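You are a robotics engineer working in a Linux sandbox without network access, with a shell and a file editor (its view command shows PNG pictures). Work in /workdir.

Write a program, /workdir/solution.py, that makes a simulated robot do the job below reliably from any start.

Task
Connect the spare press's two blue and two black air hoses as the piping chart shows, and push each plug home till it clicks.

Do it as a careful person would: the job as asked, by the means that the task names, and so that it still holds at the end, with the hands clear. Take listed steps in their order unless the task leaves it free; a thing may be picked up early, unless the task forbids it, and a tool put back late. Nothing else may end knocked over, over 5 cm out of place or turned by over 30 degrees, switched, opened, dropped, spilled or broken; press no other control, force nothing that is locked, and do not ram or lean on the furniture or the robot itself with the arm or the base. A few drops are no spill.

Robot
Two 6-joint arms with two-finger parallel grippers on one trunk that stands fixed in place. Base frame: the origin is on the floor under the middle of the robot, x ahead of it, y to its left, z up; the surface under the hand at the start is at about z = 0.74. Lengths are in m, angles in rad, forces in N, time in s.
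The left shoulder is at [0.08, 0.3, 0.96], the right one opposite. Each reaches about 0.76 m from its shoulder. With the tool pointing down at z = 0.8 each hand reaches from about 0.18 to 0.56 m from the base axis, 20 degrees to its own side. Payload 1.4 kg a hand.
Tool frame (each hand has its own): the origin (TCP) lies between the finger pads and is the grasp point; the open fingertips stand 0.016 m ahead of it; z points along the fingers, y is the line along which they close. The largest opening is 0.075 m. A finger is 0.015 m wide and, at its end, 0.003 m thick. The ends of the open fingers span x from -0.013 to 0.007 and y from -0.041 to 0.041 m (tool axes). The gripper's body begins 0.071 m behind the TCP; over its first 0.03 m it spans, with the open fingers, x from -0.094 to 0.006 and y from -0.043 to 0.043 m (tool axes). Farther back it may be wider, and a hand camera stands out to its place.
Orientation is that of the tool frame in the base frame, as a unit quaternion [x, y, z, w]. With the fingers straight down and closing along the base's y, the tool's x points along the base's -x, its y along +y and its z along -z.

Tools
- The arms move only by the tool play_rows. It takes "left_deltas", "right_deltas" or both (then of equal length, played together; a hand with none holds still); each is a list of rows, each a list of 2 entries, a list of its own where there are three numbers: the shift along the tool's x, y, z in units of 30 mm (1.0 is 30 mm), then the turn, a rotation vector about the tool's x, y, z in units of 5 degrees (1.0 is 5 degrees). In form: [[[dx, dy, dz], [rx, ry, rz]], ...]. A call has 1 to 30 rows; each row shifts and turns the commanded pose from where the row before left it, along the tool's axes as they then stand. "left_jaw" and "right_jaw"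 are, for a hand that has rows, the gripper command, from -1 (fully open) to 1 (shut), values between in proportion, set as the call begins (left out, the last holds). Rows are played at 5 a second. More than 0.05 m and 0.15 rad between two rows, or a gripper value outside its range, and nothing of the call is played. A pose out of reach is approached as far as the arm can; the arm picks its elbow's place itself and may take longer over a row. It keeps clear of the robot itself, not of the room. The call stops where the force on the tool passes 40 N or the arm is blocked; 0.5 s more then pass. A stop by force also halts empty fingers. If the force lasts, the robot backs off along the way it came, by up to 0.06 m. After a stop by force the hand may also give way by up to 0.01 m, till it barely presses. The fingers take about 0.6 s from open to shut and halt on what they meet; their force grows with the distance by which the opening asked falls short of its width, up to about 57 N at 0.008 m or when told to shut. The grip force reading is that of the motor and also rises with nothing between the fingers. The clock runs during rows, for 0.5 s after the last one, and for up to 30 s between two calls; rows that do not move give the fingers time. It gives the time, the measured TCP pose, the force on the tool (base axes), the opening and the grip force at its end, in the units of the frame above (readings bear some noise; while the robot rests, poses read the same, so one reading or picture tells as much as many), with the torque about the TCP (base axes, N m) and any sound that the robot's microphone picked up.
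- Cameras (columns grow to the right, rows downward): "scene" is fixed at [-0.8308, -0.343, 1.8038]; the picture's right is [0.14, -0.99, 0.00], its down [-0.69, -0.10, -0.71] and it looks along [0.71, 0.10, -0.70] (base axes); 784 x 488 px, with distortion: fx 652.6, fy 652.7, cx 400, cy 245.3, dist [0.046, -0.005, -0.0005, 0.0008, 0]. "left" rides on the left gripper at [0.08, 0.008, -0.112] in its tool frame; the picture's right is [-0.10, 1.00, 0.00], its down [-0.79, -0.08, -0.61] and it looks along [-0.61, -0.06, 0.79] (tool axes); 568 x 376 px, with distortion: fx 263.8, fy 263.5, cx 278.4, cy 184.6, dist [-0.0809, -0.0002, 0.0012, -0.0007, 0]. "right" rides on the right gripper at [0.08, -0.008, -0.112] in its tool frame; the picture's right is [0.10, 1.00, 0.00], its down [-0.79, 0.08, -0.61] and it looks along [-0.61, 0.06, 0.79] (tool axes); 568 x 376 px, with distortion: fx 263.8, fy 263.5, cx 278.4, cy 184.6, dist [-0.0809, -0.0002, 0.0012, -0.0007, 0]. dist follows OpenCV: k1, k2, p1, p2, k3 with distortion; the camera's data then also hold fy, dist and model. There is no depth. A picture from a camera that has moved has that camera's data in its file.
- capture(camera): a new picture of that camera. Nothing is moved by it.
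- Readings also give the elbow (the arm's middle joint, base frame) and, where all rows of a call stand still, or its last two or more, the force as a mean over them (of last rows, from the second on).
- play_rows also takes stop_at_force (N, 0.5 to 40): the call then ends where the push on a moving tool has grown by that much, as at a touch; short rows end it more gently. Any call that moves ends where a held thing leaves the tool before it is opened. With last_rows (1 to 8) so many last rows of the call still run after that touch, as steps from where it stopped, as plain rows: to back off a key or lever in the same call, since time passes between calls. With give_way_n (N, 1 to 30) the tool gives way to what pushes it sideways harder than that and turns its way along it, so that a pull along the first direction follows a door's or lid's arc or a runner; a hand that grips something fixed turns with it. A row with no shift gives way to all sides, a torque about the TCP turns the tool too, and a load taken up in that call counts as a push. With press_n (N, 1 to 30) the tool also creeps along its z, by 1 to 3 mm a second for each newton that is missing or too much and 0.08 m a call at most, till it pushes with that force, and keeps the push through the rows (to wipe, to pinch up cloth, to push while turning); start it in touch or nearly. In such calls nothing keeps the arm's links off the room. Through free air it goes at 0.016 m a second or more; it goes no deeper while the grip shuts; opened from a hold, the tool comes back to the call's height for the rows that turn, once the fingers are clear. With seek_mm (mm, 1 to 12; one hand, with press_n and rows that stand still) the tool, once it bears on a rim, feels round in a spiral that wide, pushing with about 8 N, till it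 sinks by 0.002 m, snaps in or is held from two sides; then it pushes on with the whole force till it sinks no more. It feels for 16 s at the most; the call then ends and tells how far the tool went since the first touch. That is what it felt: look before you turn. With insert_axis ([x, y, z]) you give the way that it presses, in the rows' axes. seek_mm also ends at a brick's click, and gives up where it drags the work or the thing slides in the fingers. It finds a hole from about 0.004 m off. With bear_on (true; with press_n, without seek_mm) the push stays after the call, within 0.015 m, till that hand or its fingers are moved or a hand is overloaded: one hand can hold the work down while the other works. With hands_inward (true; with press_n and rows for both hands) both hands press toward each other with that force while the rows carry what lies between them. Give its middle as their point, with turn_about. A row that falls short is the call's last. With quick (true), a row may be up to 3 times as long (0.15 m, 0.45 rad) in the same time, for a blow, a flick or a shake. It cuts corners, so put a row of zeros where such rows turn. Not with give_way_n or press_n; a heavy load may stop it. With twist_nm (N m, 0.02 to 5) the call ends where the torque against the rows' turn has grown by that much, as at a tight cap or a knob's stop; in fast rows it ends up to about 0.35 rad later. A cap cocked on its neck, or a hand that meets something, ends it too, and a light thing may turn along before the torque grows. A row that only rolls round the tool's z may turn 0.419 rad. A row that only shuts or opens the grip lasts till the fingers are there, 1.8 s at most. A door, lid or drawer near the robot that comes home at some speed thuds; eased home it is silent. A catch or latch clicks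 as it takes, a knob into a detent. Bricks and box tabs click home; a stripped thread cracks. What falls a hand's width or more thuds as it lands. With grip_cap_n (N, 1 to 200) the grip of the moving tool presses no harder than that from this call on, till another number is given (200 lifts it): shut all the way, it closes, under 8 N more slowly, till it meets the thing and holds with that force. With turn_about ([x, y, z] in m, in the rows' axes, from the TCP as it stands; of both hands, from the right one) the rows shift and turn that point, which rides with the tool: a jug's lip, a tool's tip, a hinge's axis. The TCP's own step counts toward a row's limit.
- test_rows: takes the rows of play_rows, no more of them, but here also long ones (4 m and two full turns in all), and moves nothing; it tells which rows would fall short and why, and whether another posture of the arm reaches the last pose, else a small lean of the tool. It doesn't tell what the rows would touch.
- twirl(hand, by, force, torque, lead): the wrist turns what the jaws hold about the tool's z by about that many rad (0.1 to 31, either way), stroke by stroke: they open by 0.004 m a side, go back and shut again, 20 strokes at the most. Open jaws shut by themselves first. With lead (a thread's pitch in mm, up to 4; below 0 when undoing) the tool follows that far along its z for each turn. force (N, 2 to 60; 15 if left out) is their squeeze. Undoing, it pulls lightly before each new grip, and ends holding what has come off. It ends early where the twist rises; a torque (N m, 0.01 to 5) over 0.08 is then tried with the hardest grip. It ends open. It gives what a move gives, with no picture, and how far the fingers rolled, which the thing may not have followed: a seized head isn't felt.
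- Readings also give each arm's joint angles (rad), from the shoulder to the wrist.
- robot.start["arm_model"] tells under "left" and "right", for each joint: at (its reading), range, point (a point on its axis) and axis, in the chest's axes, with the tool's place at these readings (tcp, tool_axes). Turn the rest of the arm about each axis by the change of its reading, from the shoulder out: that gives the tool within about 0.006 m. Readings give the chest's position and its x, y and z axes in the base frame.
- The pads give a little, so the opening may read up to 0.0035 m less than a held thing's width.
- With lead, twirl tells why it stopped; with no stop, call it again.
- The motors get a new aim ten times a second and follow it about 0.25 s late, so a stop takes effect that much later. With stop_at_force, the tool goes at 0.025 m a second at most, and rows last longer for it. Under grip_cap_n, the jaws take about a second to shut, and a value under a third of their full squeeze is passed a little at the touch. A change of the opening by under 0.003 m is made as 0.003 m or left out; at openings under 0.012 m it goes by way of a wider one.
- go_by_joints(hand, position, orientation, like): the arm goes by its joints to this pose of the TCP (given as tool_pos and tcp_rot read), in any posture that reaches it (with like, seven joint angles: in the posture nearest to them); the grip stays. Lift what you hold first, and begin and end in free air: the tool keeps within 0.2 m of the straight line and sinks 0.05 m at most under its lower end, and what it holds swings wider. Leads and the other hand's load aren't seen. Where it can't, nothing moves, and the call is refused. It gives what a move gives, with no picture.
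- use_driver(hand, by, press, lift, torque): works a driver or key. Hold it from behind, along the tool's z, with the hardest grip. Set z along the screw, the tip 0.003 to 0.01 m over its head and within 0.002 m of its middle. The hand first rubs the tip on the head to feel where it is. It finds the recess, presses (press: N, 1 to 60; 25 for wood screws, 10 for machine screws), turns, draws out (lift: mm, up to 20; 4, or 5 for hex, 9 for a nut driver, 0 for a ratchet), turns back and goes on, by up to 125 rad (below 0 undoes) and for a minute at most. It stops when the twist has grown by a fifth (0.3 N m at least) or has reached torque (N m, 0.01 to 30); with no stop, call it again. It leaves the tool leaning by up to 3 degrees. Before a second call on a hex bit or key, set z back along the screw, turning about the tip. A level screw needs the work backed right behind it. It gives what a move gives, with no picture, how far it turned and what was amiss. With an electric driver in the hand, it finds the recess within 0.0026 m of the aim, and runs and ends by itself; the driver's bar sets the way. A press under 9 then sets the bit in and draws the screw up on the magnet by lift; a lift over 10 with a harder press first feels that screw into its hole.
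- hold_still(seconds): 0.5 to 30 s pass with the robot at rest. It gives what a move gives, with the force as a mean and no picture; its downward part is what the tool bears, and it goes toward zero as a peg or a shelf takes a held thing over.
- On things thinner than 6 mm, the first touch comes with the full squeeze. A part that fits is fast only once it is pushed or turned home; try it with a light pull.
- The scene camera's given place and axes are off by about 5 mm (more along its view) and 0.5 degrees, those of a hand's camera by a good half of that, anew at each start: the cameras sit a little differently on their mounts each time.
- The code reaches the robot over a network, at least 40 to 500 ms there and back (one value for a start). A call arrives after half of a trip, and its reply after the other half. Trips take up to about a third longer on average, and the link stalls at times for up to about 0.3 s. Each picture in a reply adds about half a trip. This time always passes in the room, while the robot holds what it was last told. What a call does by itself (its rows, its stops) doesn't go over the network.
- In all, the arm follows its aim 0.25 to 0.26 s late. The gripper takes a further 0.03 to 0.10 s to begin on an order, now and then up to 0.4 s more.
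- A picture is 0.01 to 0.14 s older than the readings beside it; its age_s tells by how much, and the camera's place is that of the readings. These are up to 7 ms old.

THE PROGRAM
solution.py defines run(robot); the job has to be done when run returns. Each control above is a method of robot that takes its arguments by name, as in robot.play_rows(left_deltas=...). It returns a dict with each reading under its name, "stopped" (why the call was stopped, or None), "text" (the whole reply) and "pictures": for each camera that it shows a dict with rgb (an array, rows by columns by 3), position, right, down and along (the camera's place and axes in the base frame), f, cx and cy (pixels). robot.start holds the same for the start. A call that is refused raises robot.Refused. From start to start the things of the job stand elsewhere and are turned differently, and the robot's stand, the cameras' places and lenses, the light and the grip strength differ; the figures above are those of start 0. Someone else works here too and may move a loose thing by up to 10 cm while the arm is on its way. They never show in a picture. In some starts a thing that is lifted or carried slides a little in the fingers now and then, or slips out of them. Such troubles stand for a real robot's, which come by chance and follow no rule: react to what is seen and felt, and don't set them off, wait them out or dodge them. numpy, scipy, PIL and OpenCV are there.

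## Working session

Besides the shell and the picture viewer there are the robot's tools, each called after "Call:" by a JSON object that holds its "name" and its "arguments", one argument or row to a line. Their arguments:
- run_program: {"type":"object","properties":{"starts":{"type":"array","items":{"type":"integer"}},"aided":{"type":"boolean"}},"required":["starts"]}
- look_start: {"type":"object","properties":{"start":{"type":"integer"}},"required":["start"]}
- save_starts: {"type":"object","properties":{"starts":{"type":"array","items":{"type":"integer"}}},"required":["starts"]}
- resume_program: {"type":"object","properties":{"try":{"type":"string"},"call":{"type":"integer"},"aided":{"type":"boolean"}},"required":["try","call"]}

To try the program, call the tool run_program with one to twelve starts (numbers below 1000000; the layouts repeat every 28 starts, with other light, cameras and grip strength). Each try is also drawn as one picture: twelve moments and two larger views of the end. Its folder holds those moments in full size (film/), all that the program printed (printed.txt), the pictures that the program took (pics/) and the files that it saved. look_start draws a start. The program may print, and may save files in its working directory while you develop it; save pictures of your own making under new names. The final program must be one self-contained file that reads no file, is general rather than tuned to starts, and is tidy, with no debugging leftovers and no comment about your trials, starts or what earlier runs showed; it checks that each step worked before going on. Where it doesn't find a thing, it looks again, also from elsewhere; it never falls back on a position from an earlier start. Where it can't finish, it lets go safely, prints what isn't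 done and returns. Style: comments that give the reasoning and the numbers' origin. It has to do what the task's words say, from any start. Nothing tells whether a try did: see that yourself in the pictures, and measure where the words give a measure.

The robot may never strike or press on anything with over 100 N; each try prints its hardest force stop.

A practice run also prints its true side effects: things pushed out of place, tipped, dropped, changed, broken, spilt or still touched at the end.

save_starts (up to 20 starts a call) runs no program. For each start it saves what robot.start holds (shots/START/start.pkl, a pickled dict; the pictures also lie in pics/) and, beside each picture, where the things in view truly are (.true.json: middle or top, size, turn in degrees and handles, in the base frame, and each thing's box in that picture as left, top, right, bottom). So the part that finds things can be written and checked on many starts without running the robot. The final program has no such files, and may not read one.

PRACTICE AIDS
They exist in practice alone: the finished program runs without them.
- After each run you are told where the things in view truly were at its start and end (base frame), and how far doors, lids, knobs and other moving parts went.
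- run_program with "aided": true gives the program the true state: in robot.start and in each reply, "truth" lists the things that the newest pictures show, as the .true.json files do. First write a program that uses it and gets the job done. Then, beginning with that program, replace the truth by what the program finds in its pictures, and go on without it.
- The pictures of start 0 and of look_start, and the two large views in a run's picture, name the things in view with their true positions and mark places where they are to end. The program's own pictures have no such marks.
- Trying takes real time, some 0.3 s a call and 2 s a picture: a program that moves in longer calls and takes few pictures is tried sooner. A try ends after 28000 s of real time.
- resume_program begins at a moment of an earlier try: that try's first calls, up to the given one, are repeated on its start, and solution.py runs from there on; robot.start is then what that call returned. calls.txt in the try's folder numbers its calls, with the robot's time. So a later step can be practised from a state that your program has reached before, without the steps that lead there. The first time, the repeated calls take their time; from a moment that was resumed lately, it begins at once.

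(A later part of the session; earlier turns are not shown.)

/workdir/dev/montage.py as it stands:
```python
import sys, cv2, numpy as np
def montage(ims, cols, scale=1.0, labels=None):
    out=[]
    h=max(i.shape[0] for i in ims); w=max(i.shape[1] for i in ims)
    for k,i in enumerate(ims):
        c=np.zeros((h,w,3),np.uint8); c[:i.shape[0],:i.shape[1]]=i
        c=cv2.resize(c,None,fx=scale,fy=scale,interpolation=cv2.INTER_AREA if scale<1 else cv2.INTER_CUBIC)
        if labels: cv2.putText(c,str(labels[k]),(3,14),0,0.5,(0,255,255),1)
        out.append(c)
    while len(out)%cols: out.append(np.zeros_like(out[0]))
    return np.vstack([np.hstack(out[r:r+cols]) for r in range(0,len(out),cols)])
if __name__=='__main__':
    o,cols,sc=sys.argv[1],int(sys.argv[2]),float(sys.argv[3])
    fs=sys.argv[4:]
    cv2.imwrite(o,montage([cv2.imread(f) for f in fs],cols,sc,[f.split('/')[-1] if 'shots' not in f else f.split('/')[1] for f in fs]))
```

View /tmp/m.png

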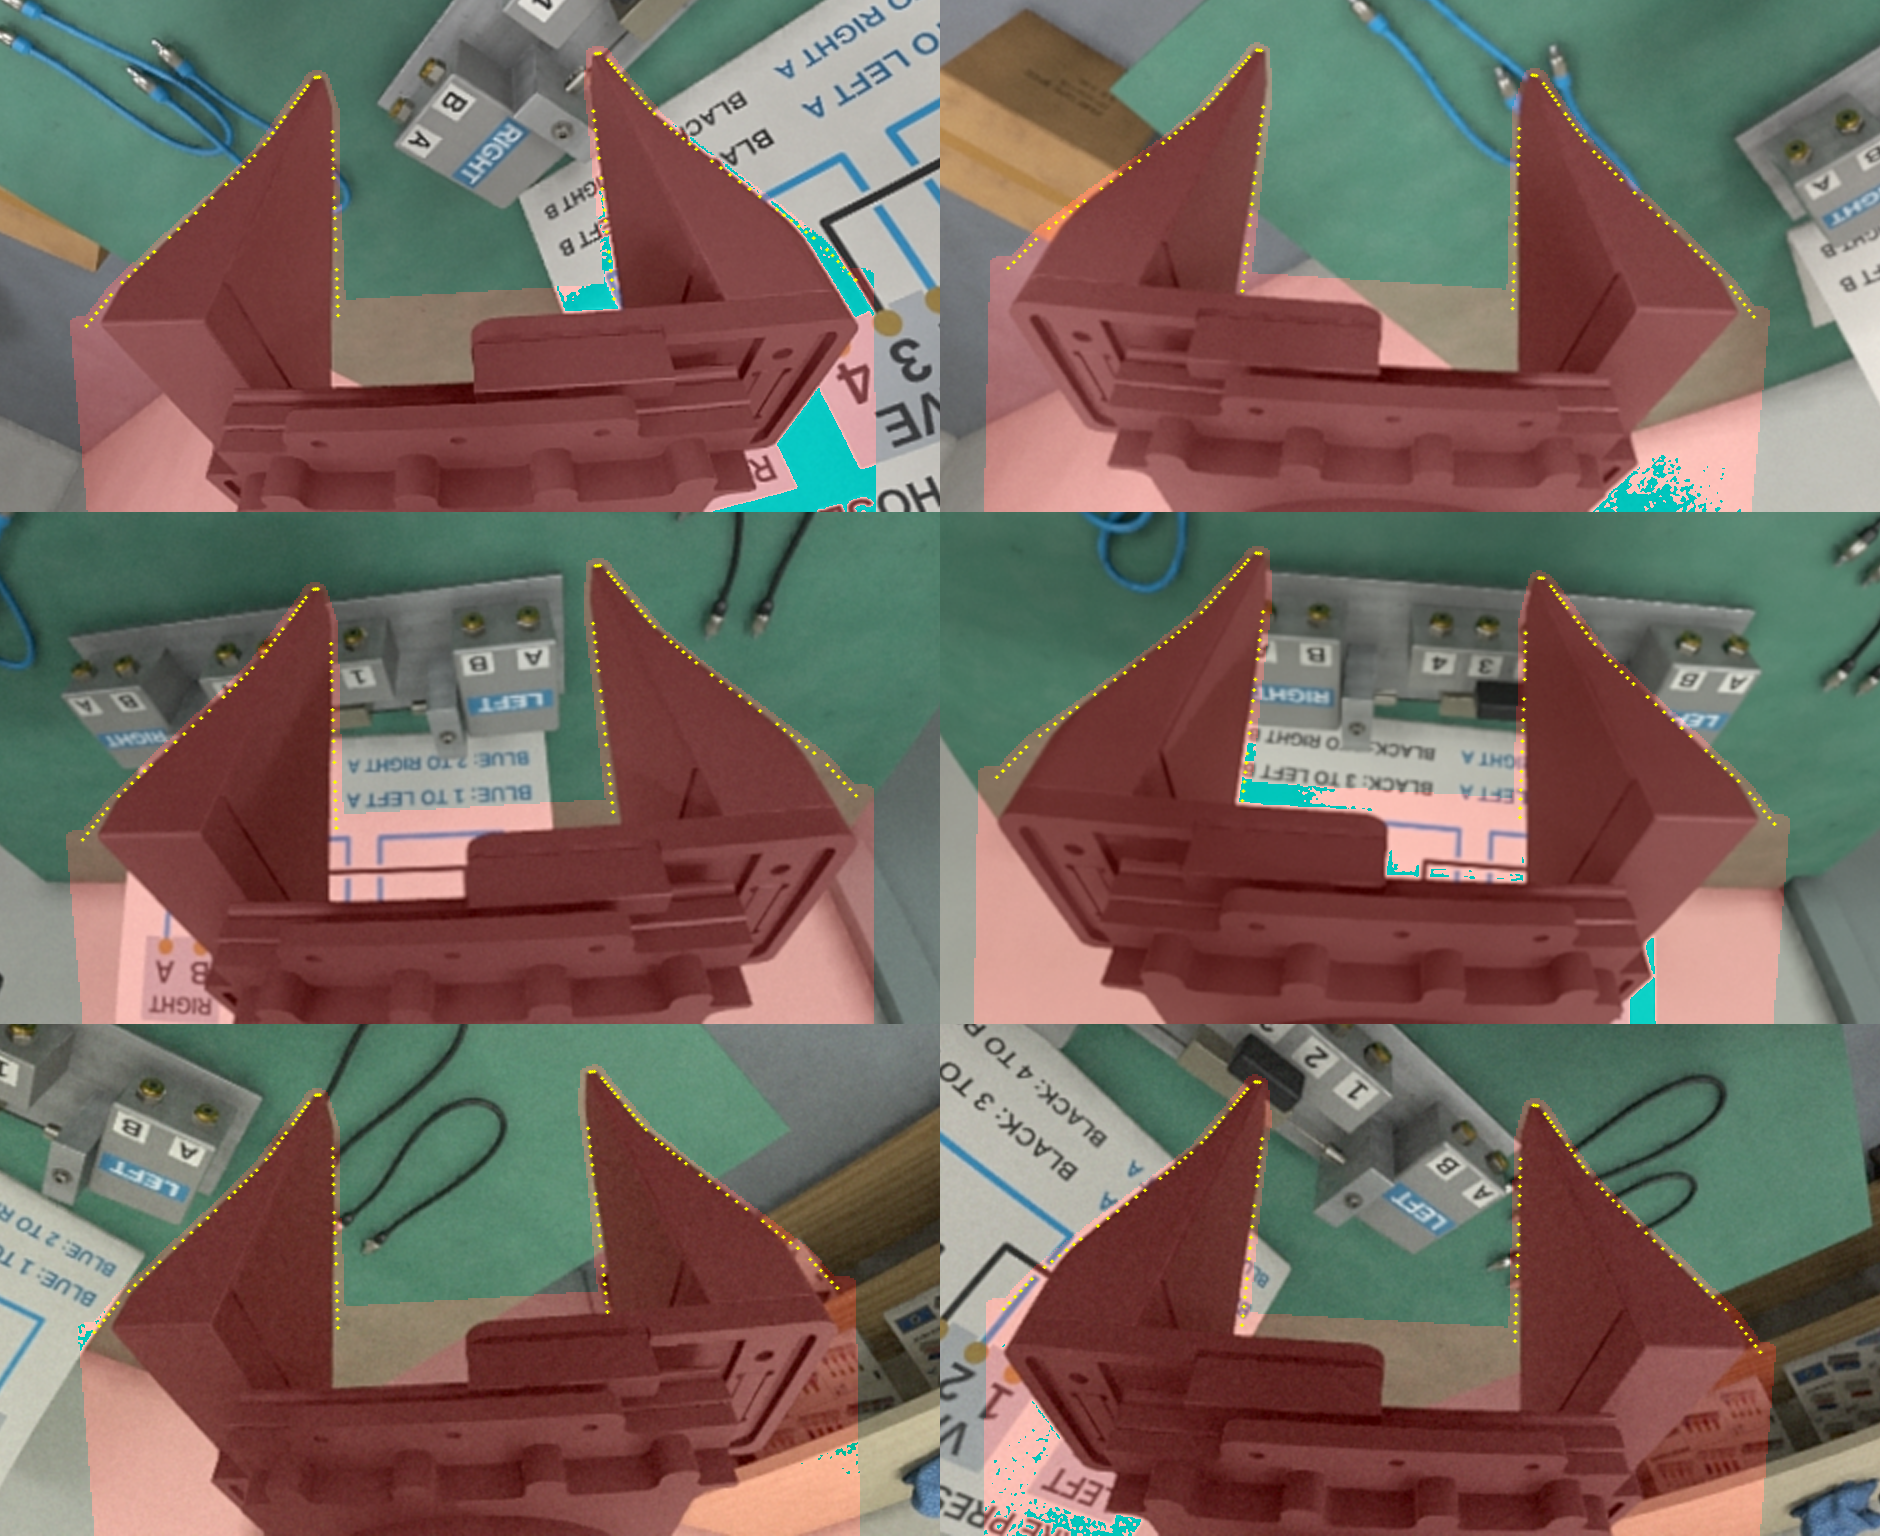

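```bash
cd /workdir; ls; ls src dev runs; cat src/10_kin.py
```

```text
dev
pics
runs
shots
solution.py
src
start0
dev:
ba.pkl
ba2.pkl
cam.py
e1.py
e10.py
e11.py
e12.py
e13.py
e2.py
e3.py
e4.py
e5.py
e6.py
e7.py
e8.py
e9.py
explib.py
kin0.py
layouts.py
lib.py
lib2.py
m.png
montage.py
pm.py
stops.pkl
t1.py
t10.py
t11.py
t12.py
t13.py
t2.py
t3.py
t4.py
t5.py
t6.py
t7.py
t8.py
t9.py
v1.py
z.png

runs:
003_start2
004_start7
005_start7
006_start14
007_start2
008_start2
009_start2
010_start2
011_start2
012_start2
013_start2
014_start2
015_start13
016_start2

src:
10_kin.py
20_cam.py
import cv2
import numpy as np
from scipy import ndimage
from scipy.sparse import csr_matrix
from scipy.sparse.csgraph import dijkstra
from scipy.spatial.transform import Rotation

DEG = np.pi / 180
MM = 1e-3
TABLE = 0.74
UP = np.array([0.0, 0.0, 1.0])


# ---------------------------------------------------------------- frames

def unit(v):
    v = np.asarray(v, float)
    return v / np.maximum(np.linalg.norm(v, axis=-1, keepdims=True), 1e-12)


def wrap(angle):
    return (angle + np.pi) % (2 * np.pi) - np.pi


def spin(axis, angle):
    """Rotation about x (0), y (1) or z (2); the angle may be an array."""
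    c, s = np.cos(angle), np.sin(angle)
    i, j = (axis + 1) % 3, (axis + 2) % 3
    R = np.zeros(np.shape(angle) + (3, 3))
    R[..., axis, axis] = 1
    R[..., i, i], R[..., i, j], R[..., j, i], R[..., j, j] = c, -s, s, c
    return R


def frame(R, p):
    p = np.asarray(p, float)
    T = np.zeros(np.broadcast_shapes(np.shape(R)[:-2], p.shape[:-1]) + (4, 4))
    T[..., :3, :3], T[..., :3, 3], T[..., 3, 3] = R, p, 1
    return T


def inverse(T):
    return frame(T[:3, :3].T, -T[:3, :3].T @ T[:3, 3])


def apply(T, X):
    return np.asarray(X, float) @ T[:3, :3].T + T[:3, 3]


def twist(x):
    """The frame for six numbers: a rotation vector and a shift."""
    return frame(Rotation.from_rotvec(x[..., :3]).as_matrix(), x[..., 3:6])


def untwist(T):
    return np.r_[Rotation.from_matrix(T[:3, :3]).as_rotvec(), T[:3, 3]]


def shifted(T, d):
    return frame(T[:3, :3], T[:3, 3] + d)


def heading_of(v):
    return np.arctan2(v[..., 1], v[..., 0])


def level(heading):
    return np.stack([np.cos(heading), np.sin(heading), np.zeros_like(heading)], -1)


FINGERS_DOWN = np.diag([-1.0, 1.0, -1.0])


def attitude(heading, pitch, roll=0.0):
    """Tool axes: the camera looks along the heading, and pitch leans the fingertips that way."""
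    return spin(2, heading) @ spin(0, roll) @ spin(1, -np.asarray(pitch)) @ FINGERS_DOWN


# ---------------------------------------------------------------- the arms' geometry
# Link lengths and joint ranges are those of robot.start["arm_model"]. Its third joint never
# moves, and the signs are changed so that both arms share one set of formulas.

SIDE = {'left': 1, 'right': -1}
SHOULDER, UPPER_ARM, FOREARM, WRIST_DROP = 0.02, 0.264, (0.245, 0.06), 0.074
WRIST_TO_TCP = np.array([0.044, 0.0, 0.1663])
JOINT_LOW = np.array([-2.58, -1.536, 0.55, -1.536, -1.536, -2.06])  # elbow: short of stretched
JOINT_HIGH = np.array([2.58, 2.06, 3.054, 1.536, 1.536, 2.06])


def arm_base(hand):
    return np.array([0.06, 0.3 * SIDE[hand], 0.96])


def chain(hand, q):
    """The tool's frame, and each joint's axis and a point on it."""
    R, p = spin(2, q[0]), arm_base(hand)
    axes, points = [R[:, 2]], [p]
    for angle, link in ((q[1], (SHOULDER, 0, 0)), (q[2] - np.pi / 2, (0, 0, UPPER_ARM)),
                        (q[3] - np.pi / 2, (FOREARM[0], 0, FOREARM[1]))):
        p = p + R @ link
        R = R @ spin(1, angle)
        axes.append(R[:, 1])
        points.append(p)
    p = p - R[:, 2] * WRIST_DROP
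    for axis, angle in ((0, q[4]), (2, q[5])):
        R = R @ spin(axis, angle)
        axes.append(R[:, axis])
        points.append(p)
    R = R @ FINGERS_DOWN
    return frame(R, p + R @ WRIST_TO_TCP), np.array(axes), np.array(points)


def tool_frame(hand, q):
    return chain(hand, q)[0]


def jacobian(hand, q, point=(0, 0, 0)):
    """How a point of the tool moves with each joint (3 x 6)."""
    T, axes, points = chain(hand, q)
    return np.cross(axes, apply(T, point) - points).T


def joints_for(hand, T):
    """Elbow-up joint angles for one tool frame or an array of them; NaN where out of reach."""
    R = T[..., :3, :3]
    wrist = T[..., :3, 3] - R @ WRIST_TO_TCP - arm_base(hand)
    swing = heading_of(wrist)
    M = spin(2, -swing) @ R @ FINGERS_DOWN
    lean = np.arctan2(M[..., 0, 2], M[..., 2, 2])
    out = np.hypot(wrist[..., 0], wrist[..., 1]) - SHOULDER + WRIST_DROP * np.sin(lean)
    up = wrist[..., 2] + WRIST_DROP * np.cos(lean)
    fore = np.hypot(*FOREARM)
    cosine = (out ** 2 + up ** 2 - UPPER_ARM ** 2 - fore ** 2) / (2 * UPPER_ARM * fore)
    bend = np.arccos(np.where(np.abs(cosine) <= 1, cosine, np.nan))
    shoulder = np.arctan2(out, up) - np.arctan2(fore * np.sin(bend), UPPER_ARM + fore * np.cos(bend))
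    elbow = bend + np.arctan2(FOREARM[1], FOREARM[0])
    return np.stack([swing, shoulder, elbow, lean - shoulder - elbow + np.pi,
                     -np.arcsin(M[..., 1, 2].clip(-1, 1)), np.arctan2(M[..., 1, 0], M[..., 1, 1])], -1)


def joint_room(q):
    """How far the tightest joint is from its end; negative where out of reach."""
    return np.nan_to_num(np.minimum(q - JOINT_LOW, JOINT_HIGH - q), nan=-1.0).min(-1)
```

```bash
cd /workdir; cat src/20_cam.py; cat dev/lib.py; cat dev/v1.py
```

```text
# ---------------------------------------------------------------- pictures

def rescale(a, low, high):
    return np.clip((a - low) / (high - low), 0, 1)


def blur(a, sigma):
    return cv2.GaussianBlur(a, (0, 0), sigma)


def sample(a, uv):
    """Values of a map at sub-pixel places."""
    return ndimage.map_coordinates(a, [uv[..., 1], uv[..., 0]], order=1, mode='nearest')


def camera_frame(picture):
    return frame(np.array([picture['right'], picture['down'], picture['along']]).T, picture['position'])


# A finger in tool axes (mm), measured in hand pictures: z, its thickness there, and the x of
# its slanting edge. The edge next to the camera is straight.
FINGER = np.array([[16, 2.4, -6], [14, 2.7, -8], [0, 5.3, -20.5], [-15, 8.3, -34.5], [-28, 13.4, -46],
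                   [-43, 20.5, -63], [-53, 25, -74], [-62, 27, -84]]) * MM
FINGER_BACK, FINGERTIP = 6.5 * MM, 16 * MM


class Shot:
    """A picture from a hand, with the best known frame of its camera."""

    def __init__(self, picture, pose, opening):
        self.rgb = picture['rgb'].astype(np.float32)
        self.size = np.array(self.rgb.shape[1::-1])
        self.focal = np.array([picture['f'], picture.get('fy', picture['f'])])
        self.centre = np.array([picture['cx'], picture['cy']])
        self.dist = np.array(picture.get('dist', np.zeros(5)), float)
        self.pose, self.opening = pose, opening
        self.free = np.ones(self.rgb.shape[:2], bool)

    def project(self, X, pose=None):
        """Pixels of the points X (..., n, 3); those behind the camera land far outside."""
        pose = self.pose if pose is None else pose
        c = (X - pose[..., None, :3, 3]) @ pose[..., :3, :3]
        depth = np.maximum(c[..., 2], 1e-3)
        x, y = c[..., 0] / depth, c[..., 1] / depth
        k1, k2, p1, p2, k3 = self.dist
        r2 = np.minimum(x * x + y * y, 3.0)  # the lens model folds over beyond this
        radial = 1 + r2 * (k1 + r2 * (k2 + r2 * k3))
        xy = np.stack([x * radial + 2 * p1 * x * y + p2 * (r2 + 2 * x * x),
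                       y * radial + 2 * p2 * x * y + p1 * (r2 + 2 * y * y)], -1)
        return np.where(x[..., None] ** 2 + y[..., None] ** 2 < 9, xy * self.focal + self.centre, -1e3)

    def shows(self, uv):
        """Whether pixels lie inside the picture and clear of the hand itself."""
        i = np.rint(uv).astype(int)
        inside = ((i >= 2) & (i < self.size - 2)).all(-1)
        i = np.clip(i, 0, self.size - 1)
        return inside & self.free[i[..., 1], i[..., 0]]

    def mask_hand(self, mount):
        """Marks the pixels that the fingers and the gripper's body cover."""
        half = self.opening / 2
        parts = [[(x, s * (half + t) * k + s * half * (1 - k), z) for z, t, far in FINGER[i:i + 2]
                  for x, k in ((FINGER_BACK, 0), (FINGER_BACK, 1), (far, 0))]
                 for s in (-1, 1) for i in range(len(FINGER) - 1)]
        wide = half + 29 * MM
        parts.append([(x, s * y, z) for s in (-1, 1) for x, y, z in
                      ((FINGER_BACK, wide, -0.06), (-0.05, wide, -0.07), (-0.012, 0.056, -0.074),
                       (-0.02, 0.058, -0.1), (-0.03, 0.04, -0.135))])
        covered = np.zeros(self.free.shape, np.uint8)
        for part in parts:
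            hull = cv2.convexHull(np.rint(self.project(np.array(part), mount)).astype(np.int32))
            cv2.fillConvexPoly(covered, hull, 1)
        self.free = cv2.dilate(covered, cv2.getStructuringElement(cv2.MORPH_ELLIPSE, (7, 7))) == 0


class Edges:
    """Points on a thing's edges, each with the edge's direction, its outer side and its kind."""

    def __init__(self):
        self.rows, self.kinds = [], []

    def line(self, a, b, outward, kind, count):
        a, b = np.array(a, float), np.array(b, float)
        for t in (np.arange(count) + 1) / (count + 1):
            self.rows.append([a + (b - a) * t, unit(b - a), outward])
            self.kinds.append(kind)

    def done(self):
        self.point, self.along, self.outward = np.array(self.rows, float).transpose(1, 0, 2)
        self.kind = np.array(self.kinds)
        return self


def find_edges(shot, pose, edges, use, maps, reach):
    """Looks across each edge, up to reach pixels, for the steepest fall of its kind's map."""
    X = edges.point[use]
    uv = shot.project(X, pose)
    normal = unit(shot.project(X + edges.along[use] * 1e-4, pose) - uv)[:, ::-1] * [1, -1]
    normal *= np.sign(((shot.project(X + edges.outward[use] * 1e-4, pose) - uv) * normal).sum(1))[:, None]
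    steps = np.arange(-reach - 1, reach + 1.01, 0.5)
    profile = np.zeros((len(X), len(steps)))
    for kind in set(edges.kind[use]):
        rows = edges.kind[use] == kind
        profile[rows] = sample(maps[kind], uv[rows, None] + normal[rows, None] * steps[:, None])
    fall, steps = profile[:, :-2] - profile[:, 2:], steps[1:-1]
    i, j = np.arange(len(X)), (fall * np.exp(-0.5 * (steps / reach) ** 2))[:, 1:-1].argmax(1) + 1
    before, peak, after = fall[i, j - 1], fall[i, j], fall[i, j + 1]
    offset = steps[j] + np.clip(0.25 * (before - after) / np.minimum(before + after - 2 * peak, -1e-6), -0.5, 0.5)
    return uv + normal * offset[:, None], normal, peak


def fit_edges(shot, pose, edges, usable, maps, reaches, expected, spread):
    """Moves the camera's frame till the edges lie on the picture's.

    expected and spread (6 x 6 covariance) are what is known beforehand. Returns the frame, what the
    edges alone tell of it (inverse covariance), and which edges were looked for and were found.
    """
    nudges = twist(np.vstack([np.zeros(6), 1e-5 * np.eye(6)]))
    prior = np.linalg.inv(spread)
    for reach in reaches:
        use = usable(pose)
        found, normal, strength = find_edges(shot, pose, edges, use, maps, reach)
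        for _ in range(3):
            miss = ((shot.project(edges.point[use], pose @ nudges) - found) * normal).sum(-1)
            J, miss = (miss[1:] - miss[0]).T / 1e-5, miss[0]
            # Neighbouring points err together, so each counts as good to 0.7 pixels only.
            weight = rescale(strength, 0.02, 0.06) / (1 + (3 * miss / reach) ** 2) / 0.7 ** 2
            info = J.T @ (J * weight[:, None])
            pull = J.T @ (weight * miss) + prior @ untwist(inverse(expected) @ pose)
            pose = pose @ twist(-np.linalg.solve(info + prior, pull))
    hit = use.copy()
    hit[use] = (np.abs(miss) < 0.8) & (strength > 0.03)
    return pose, info, use, hit


def spread_of(angle, length):
    return np.diag(np.repeat([angle, length], 3) ** 2)


def finger_edges(opening):
    edges = Edges()
    for s in (-1, 1):
        inner = s * opening / 2
        for (z0, t0, far0), (z1, t1, far1) in zip(FINGER[1:-1], FINGER[2:]):
            edges.line((FINGER_BACK, inner + s * t0, z0), (FINGER_BACK, inner + s * t1, z1), (0, s, 0), 'hand', 6)
            if z1 > -0.03:
                edges.line((far0, inner, z0), (far1, inner, z1), (0, -s, 0), 'hand', 6)
        edges.line((FINGER_BACK, inner, FINGERTIP), (FINGER_BACK, inner + s * FINGER[0, 1], FINGERTIP),
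                   (0, 0, 1), 'hand', 3)
    return edges.done()


def fit_mount(shot, given):
    """Where the camera truly sits on the hand, from the outline of the open fingers.

    Returns that frame and the share of the outline that was found.
    """
    bright = blur(shot.rgb[..., 1], 0.7)
    maps = {'hand': -bright / np.percentile(bright, 75)}
    edges = finger_edges(shot.opening)
    everything = np.ones(len(edges.point), bool)
    fits = [fit_edges(shot, shifted(given, d), edges, lambda pose: everything, maps, (10, 7, 4, 2, 1.5), given,
                      spread_of(0.3 * DEG, 3 * MM)) for d in np.vstack([np.zeros(3), 4 * MM * np.eye(3), -4 * MM * np.eye(3)])]
    mount, _, _, hit = max(fits, key=lambda fit: fit[3].sum())
    return mount, hit.mean()
# loads all parts of the program into one namespace for offline work
import glob,pickle,sys,json,time
sys.path.insert(0,'/workdir/dev')
for _f in sorted(glob.glob('/workdir/src/*.py')): exec(compile(open(_f).read(),_f,'exec'))
from montage import montage
np.set_printoptions(precision=4,suppress=True,linewidth=200)
def start(s): return pickle.load(open(f'/workdir/shots/{s}/start.pkl','rb'))
def truth(s):
    out=[]
    for c in ('scene','left','right'):
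        for t in json.load(open(f'/workdir/shots/{s}/pics/000_{c}.true.json'))['things']:
            if not any(t['name']==o['name'] and t['centre']==o['centre'] for o in out): out.append(t)
    return out
def find(tr,name): return [t for t in tr if t['name']==name]
def pressT(t): return frame(spin(2,t['yaw']*DEG),[t['centre'][0],t['centre'][1],.74])
def plugdir(t): y=(t['yaw']-90)*DEG;s=np.sin(t['tilt']*DEG);return np.array([np.cos(y)*s,np.sin(y)*s,-np.cos(t["tilt"]*DEG)])
def readT(r,h): return frame(Rotation.from_quat(r[h+'_tcp_rot']).as_matrix(),r[h+'_tool_pos'])
def camT(p): return frame(np.array([p['right'],p['down'],p['along']]).T,p['position'])
def dots(im,uv,s,col=(0,0,255),r=10):
    for u in (np.asarray(uv).reshape(-1,2)+.5)*s-.5:
        if np.isfinite(u).all() and np.abs(u).max()<1e4: cv2.circle(im,tuple((u*8).round().astype(int)),r,col,-1,cv2.LINE_AA,3)
    return im
def big(rgb,s,g=.8): return cv2.resize((255*(rgb[:,:,::-1]/255.)**g).astype(np.uint8),None,fx=s,fy=s,interpolation=cv2.INTER_CUBIC)
from lib import *
ims=[];R=[];Ms=[]
for s in range(28):
    st=start(s)
    for h in SIDE:
        p=st['pictures'][h];M=inverse(readT(st,h))@camT(p);sh=Shot(p,camT(p),.075);t=time.time()
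        m,q=fit_mount(sh,M);Ms.append(np.r_[untwist(inverse(M)@m)[:3]/DEG,(m[:3,3]-M[:3,3])/MM,q])
        E=finger_edges(.075);b=blur(sh.rgb[...,1],.7);f,n,g=find_edges(sh,m,E,np.ones(len(E.point),bool),{'hand':-b/np.percentile(b,75)},3)
        R.append(((f-sh.project(E.point,m))*n).sum(1))
        if s in(1,2,5):
            sh.mask_hand(m);im=big(p['rgb'],2);im[cv2.resize(sh.free.astype(np.uint8),None,fx=2,fy=2)==0,2]+=60;ims.append(dots(im,sh.project(E.point,m),2,(0,255,255))[240:,100:1040])
Ms=np.array(Ms);print(time.time()-t);print(Ms[0::2].mean(0),Ms[0::2].std(0));print(Ms[1::2].mean(0),Ms[1::2].std(0));print(Ms[:,6].round(2))
R=np.array(R);np.set_printoptions(precision=1)
for k in (0,1): print(np.median(R[k::2],0).reshape(2,-1))
cv2.imwrite('/tmp/m.png',montage(ims,2))
```

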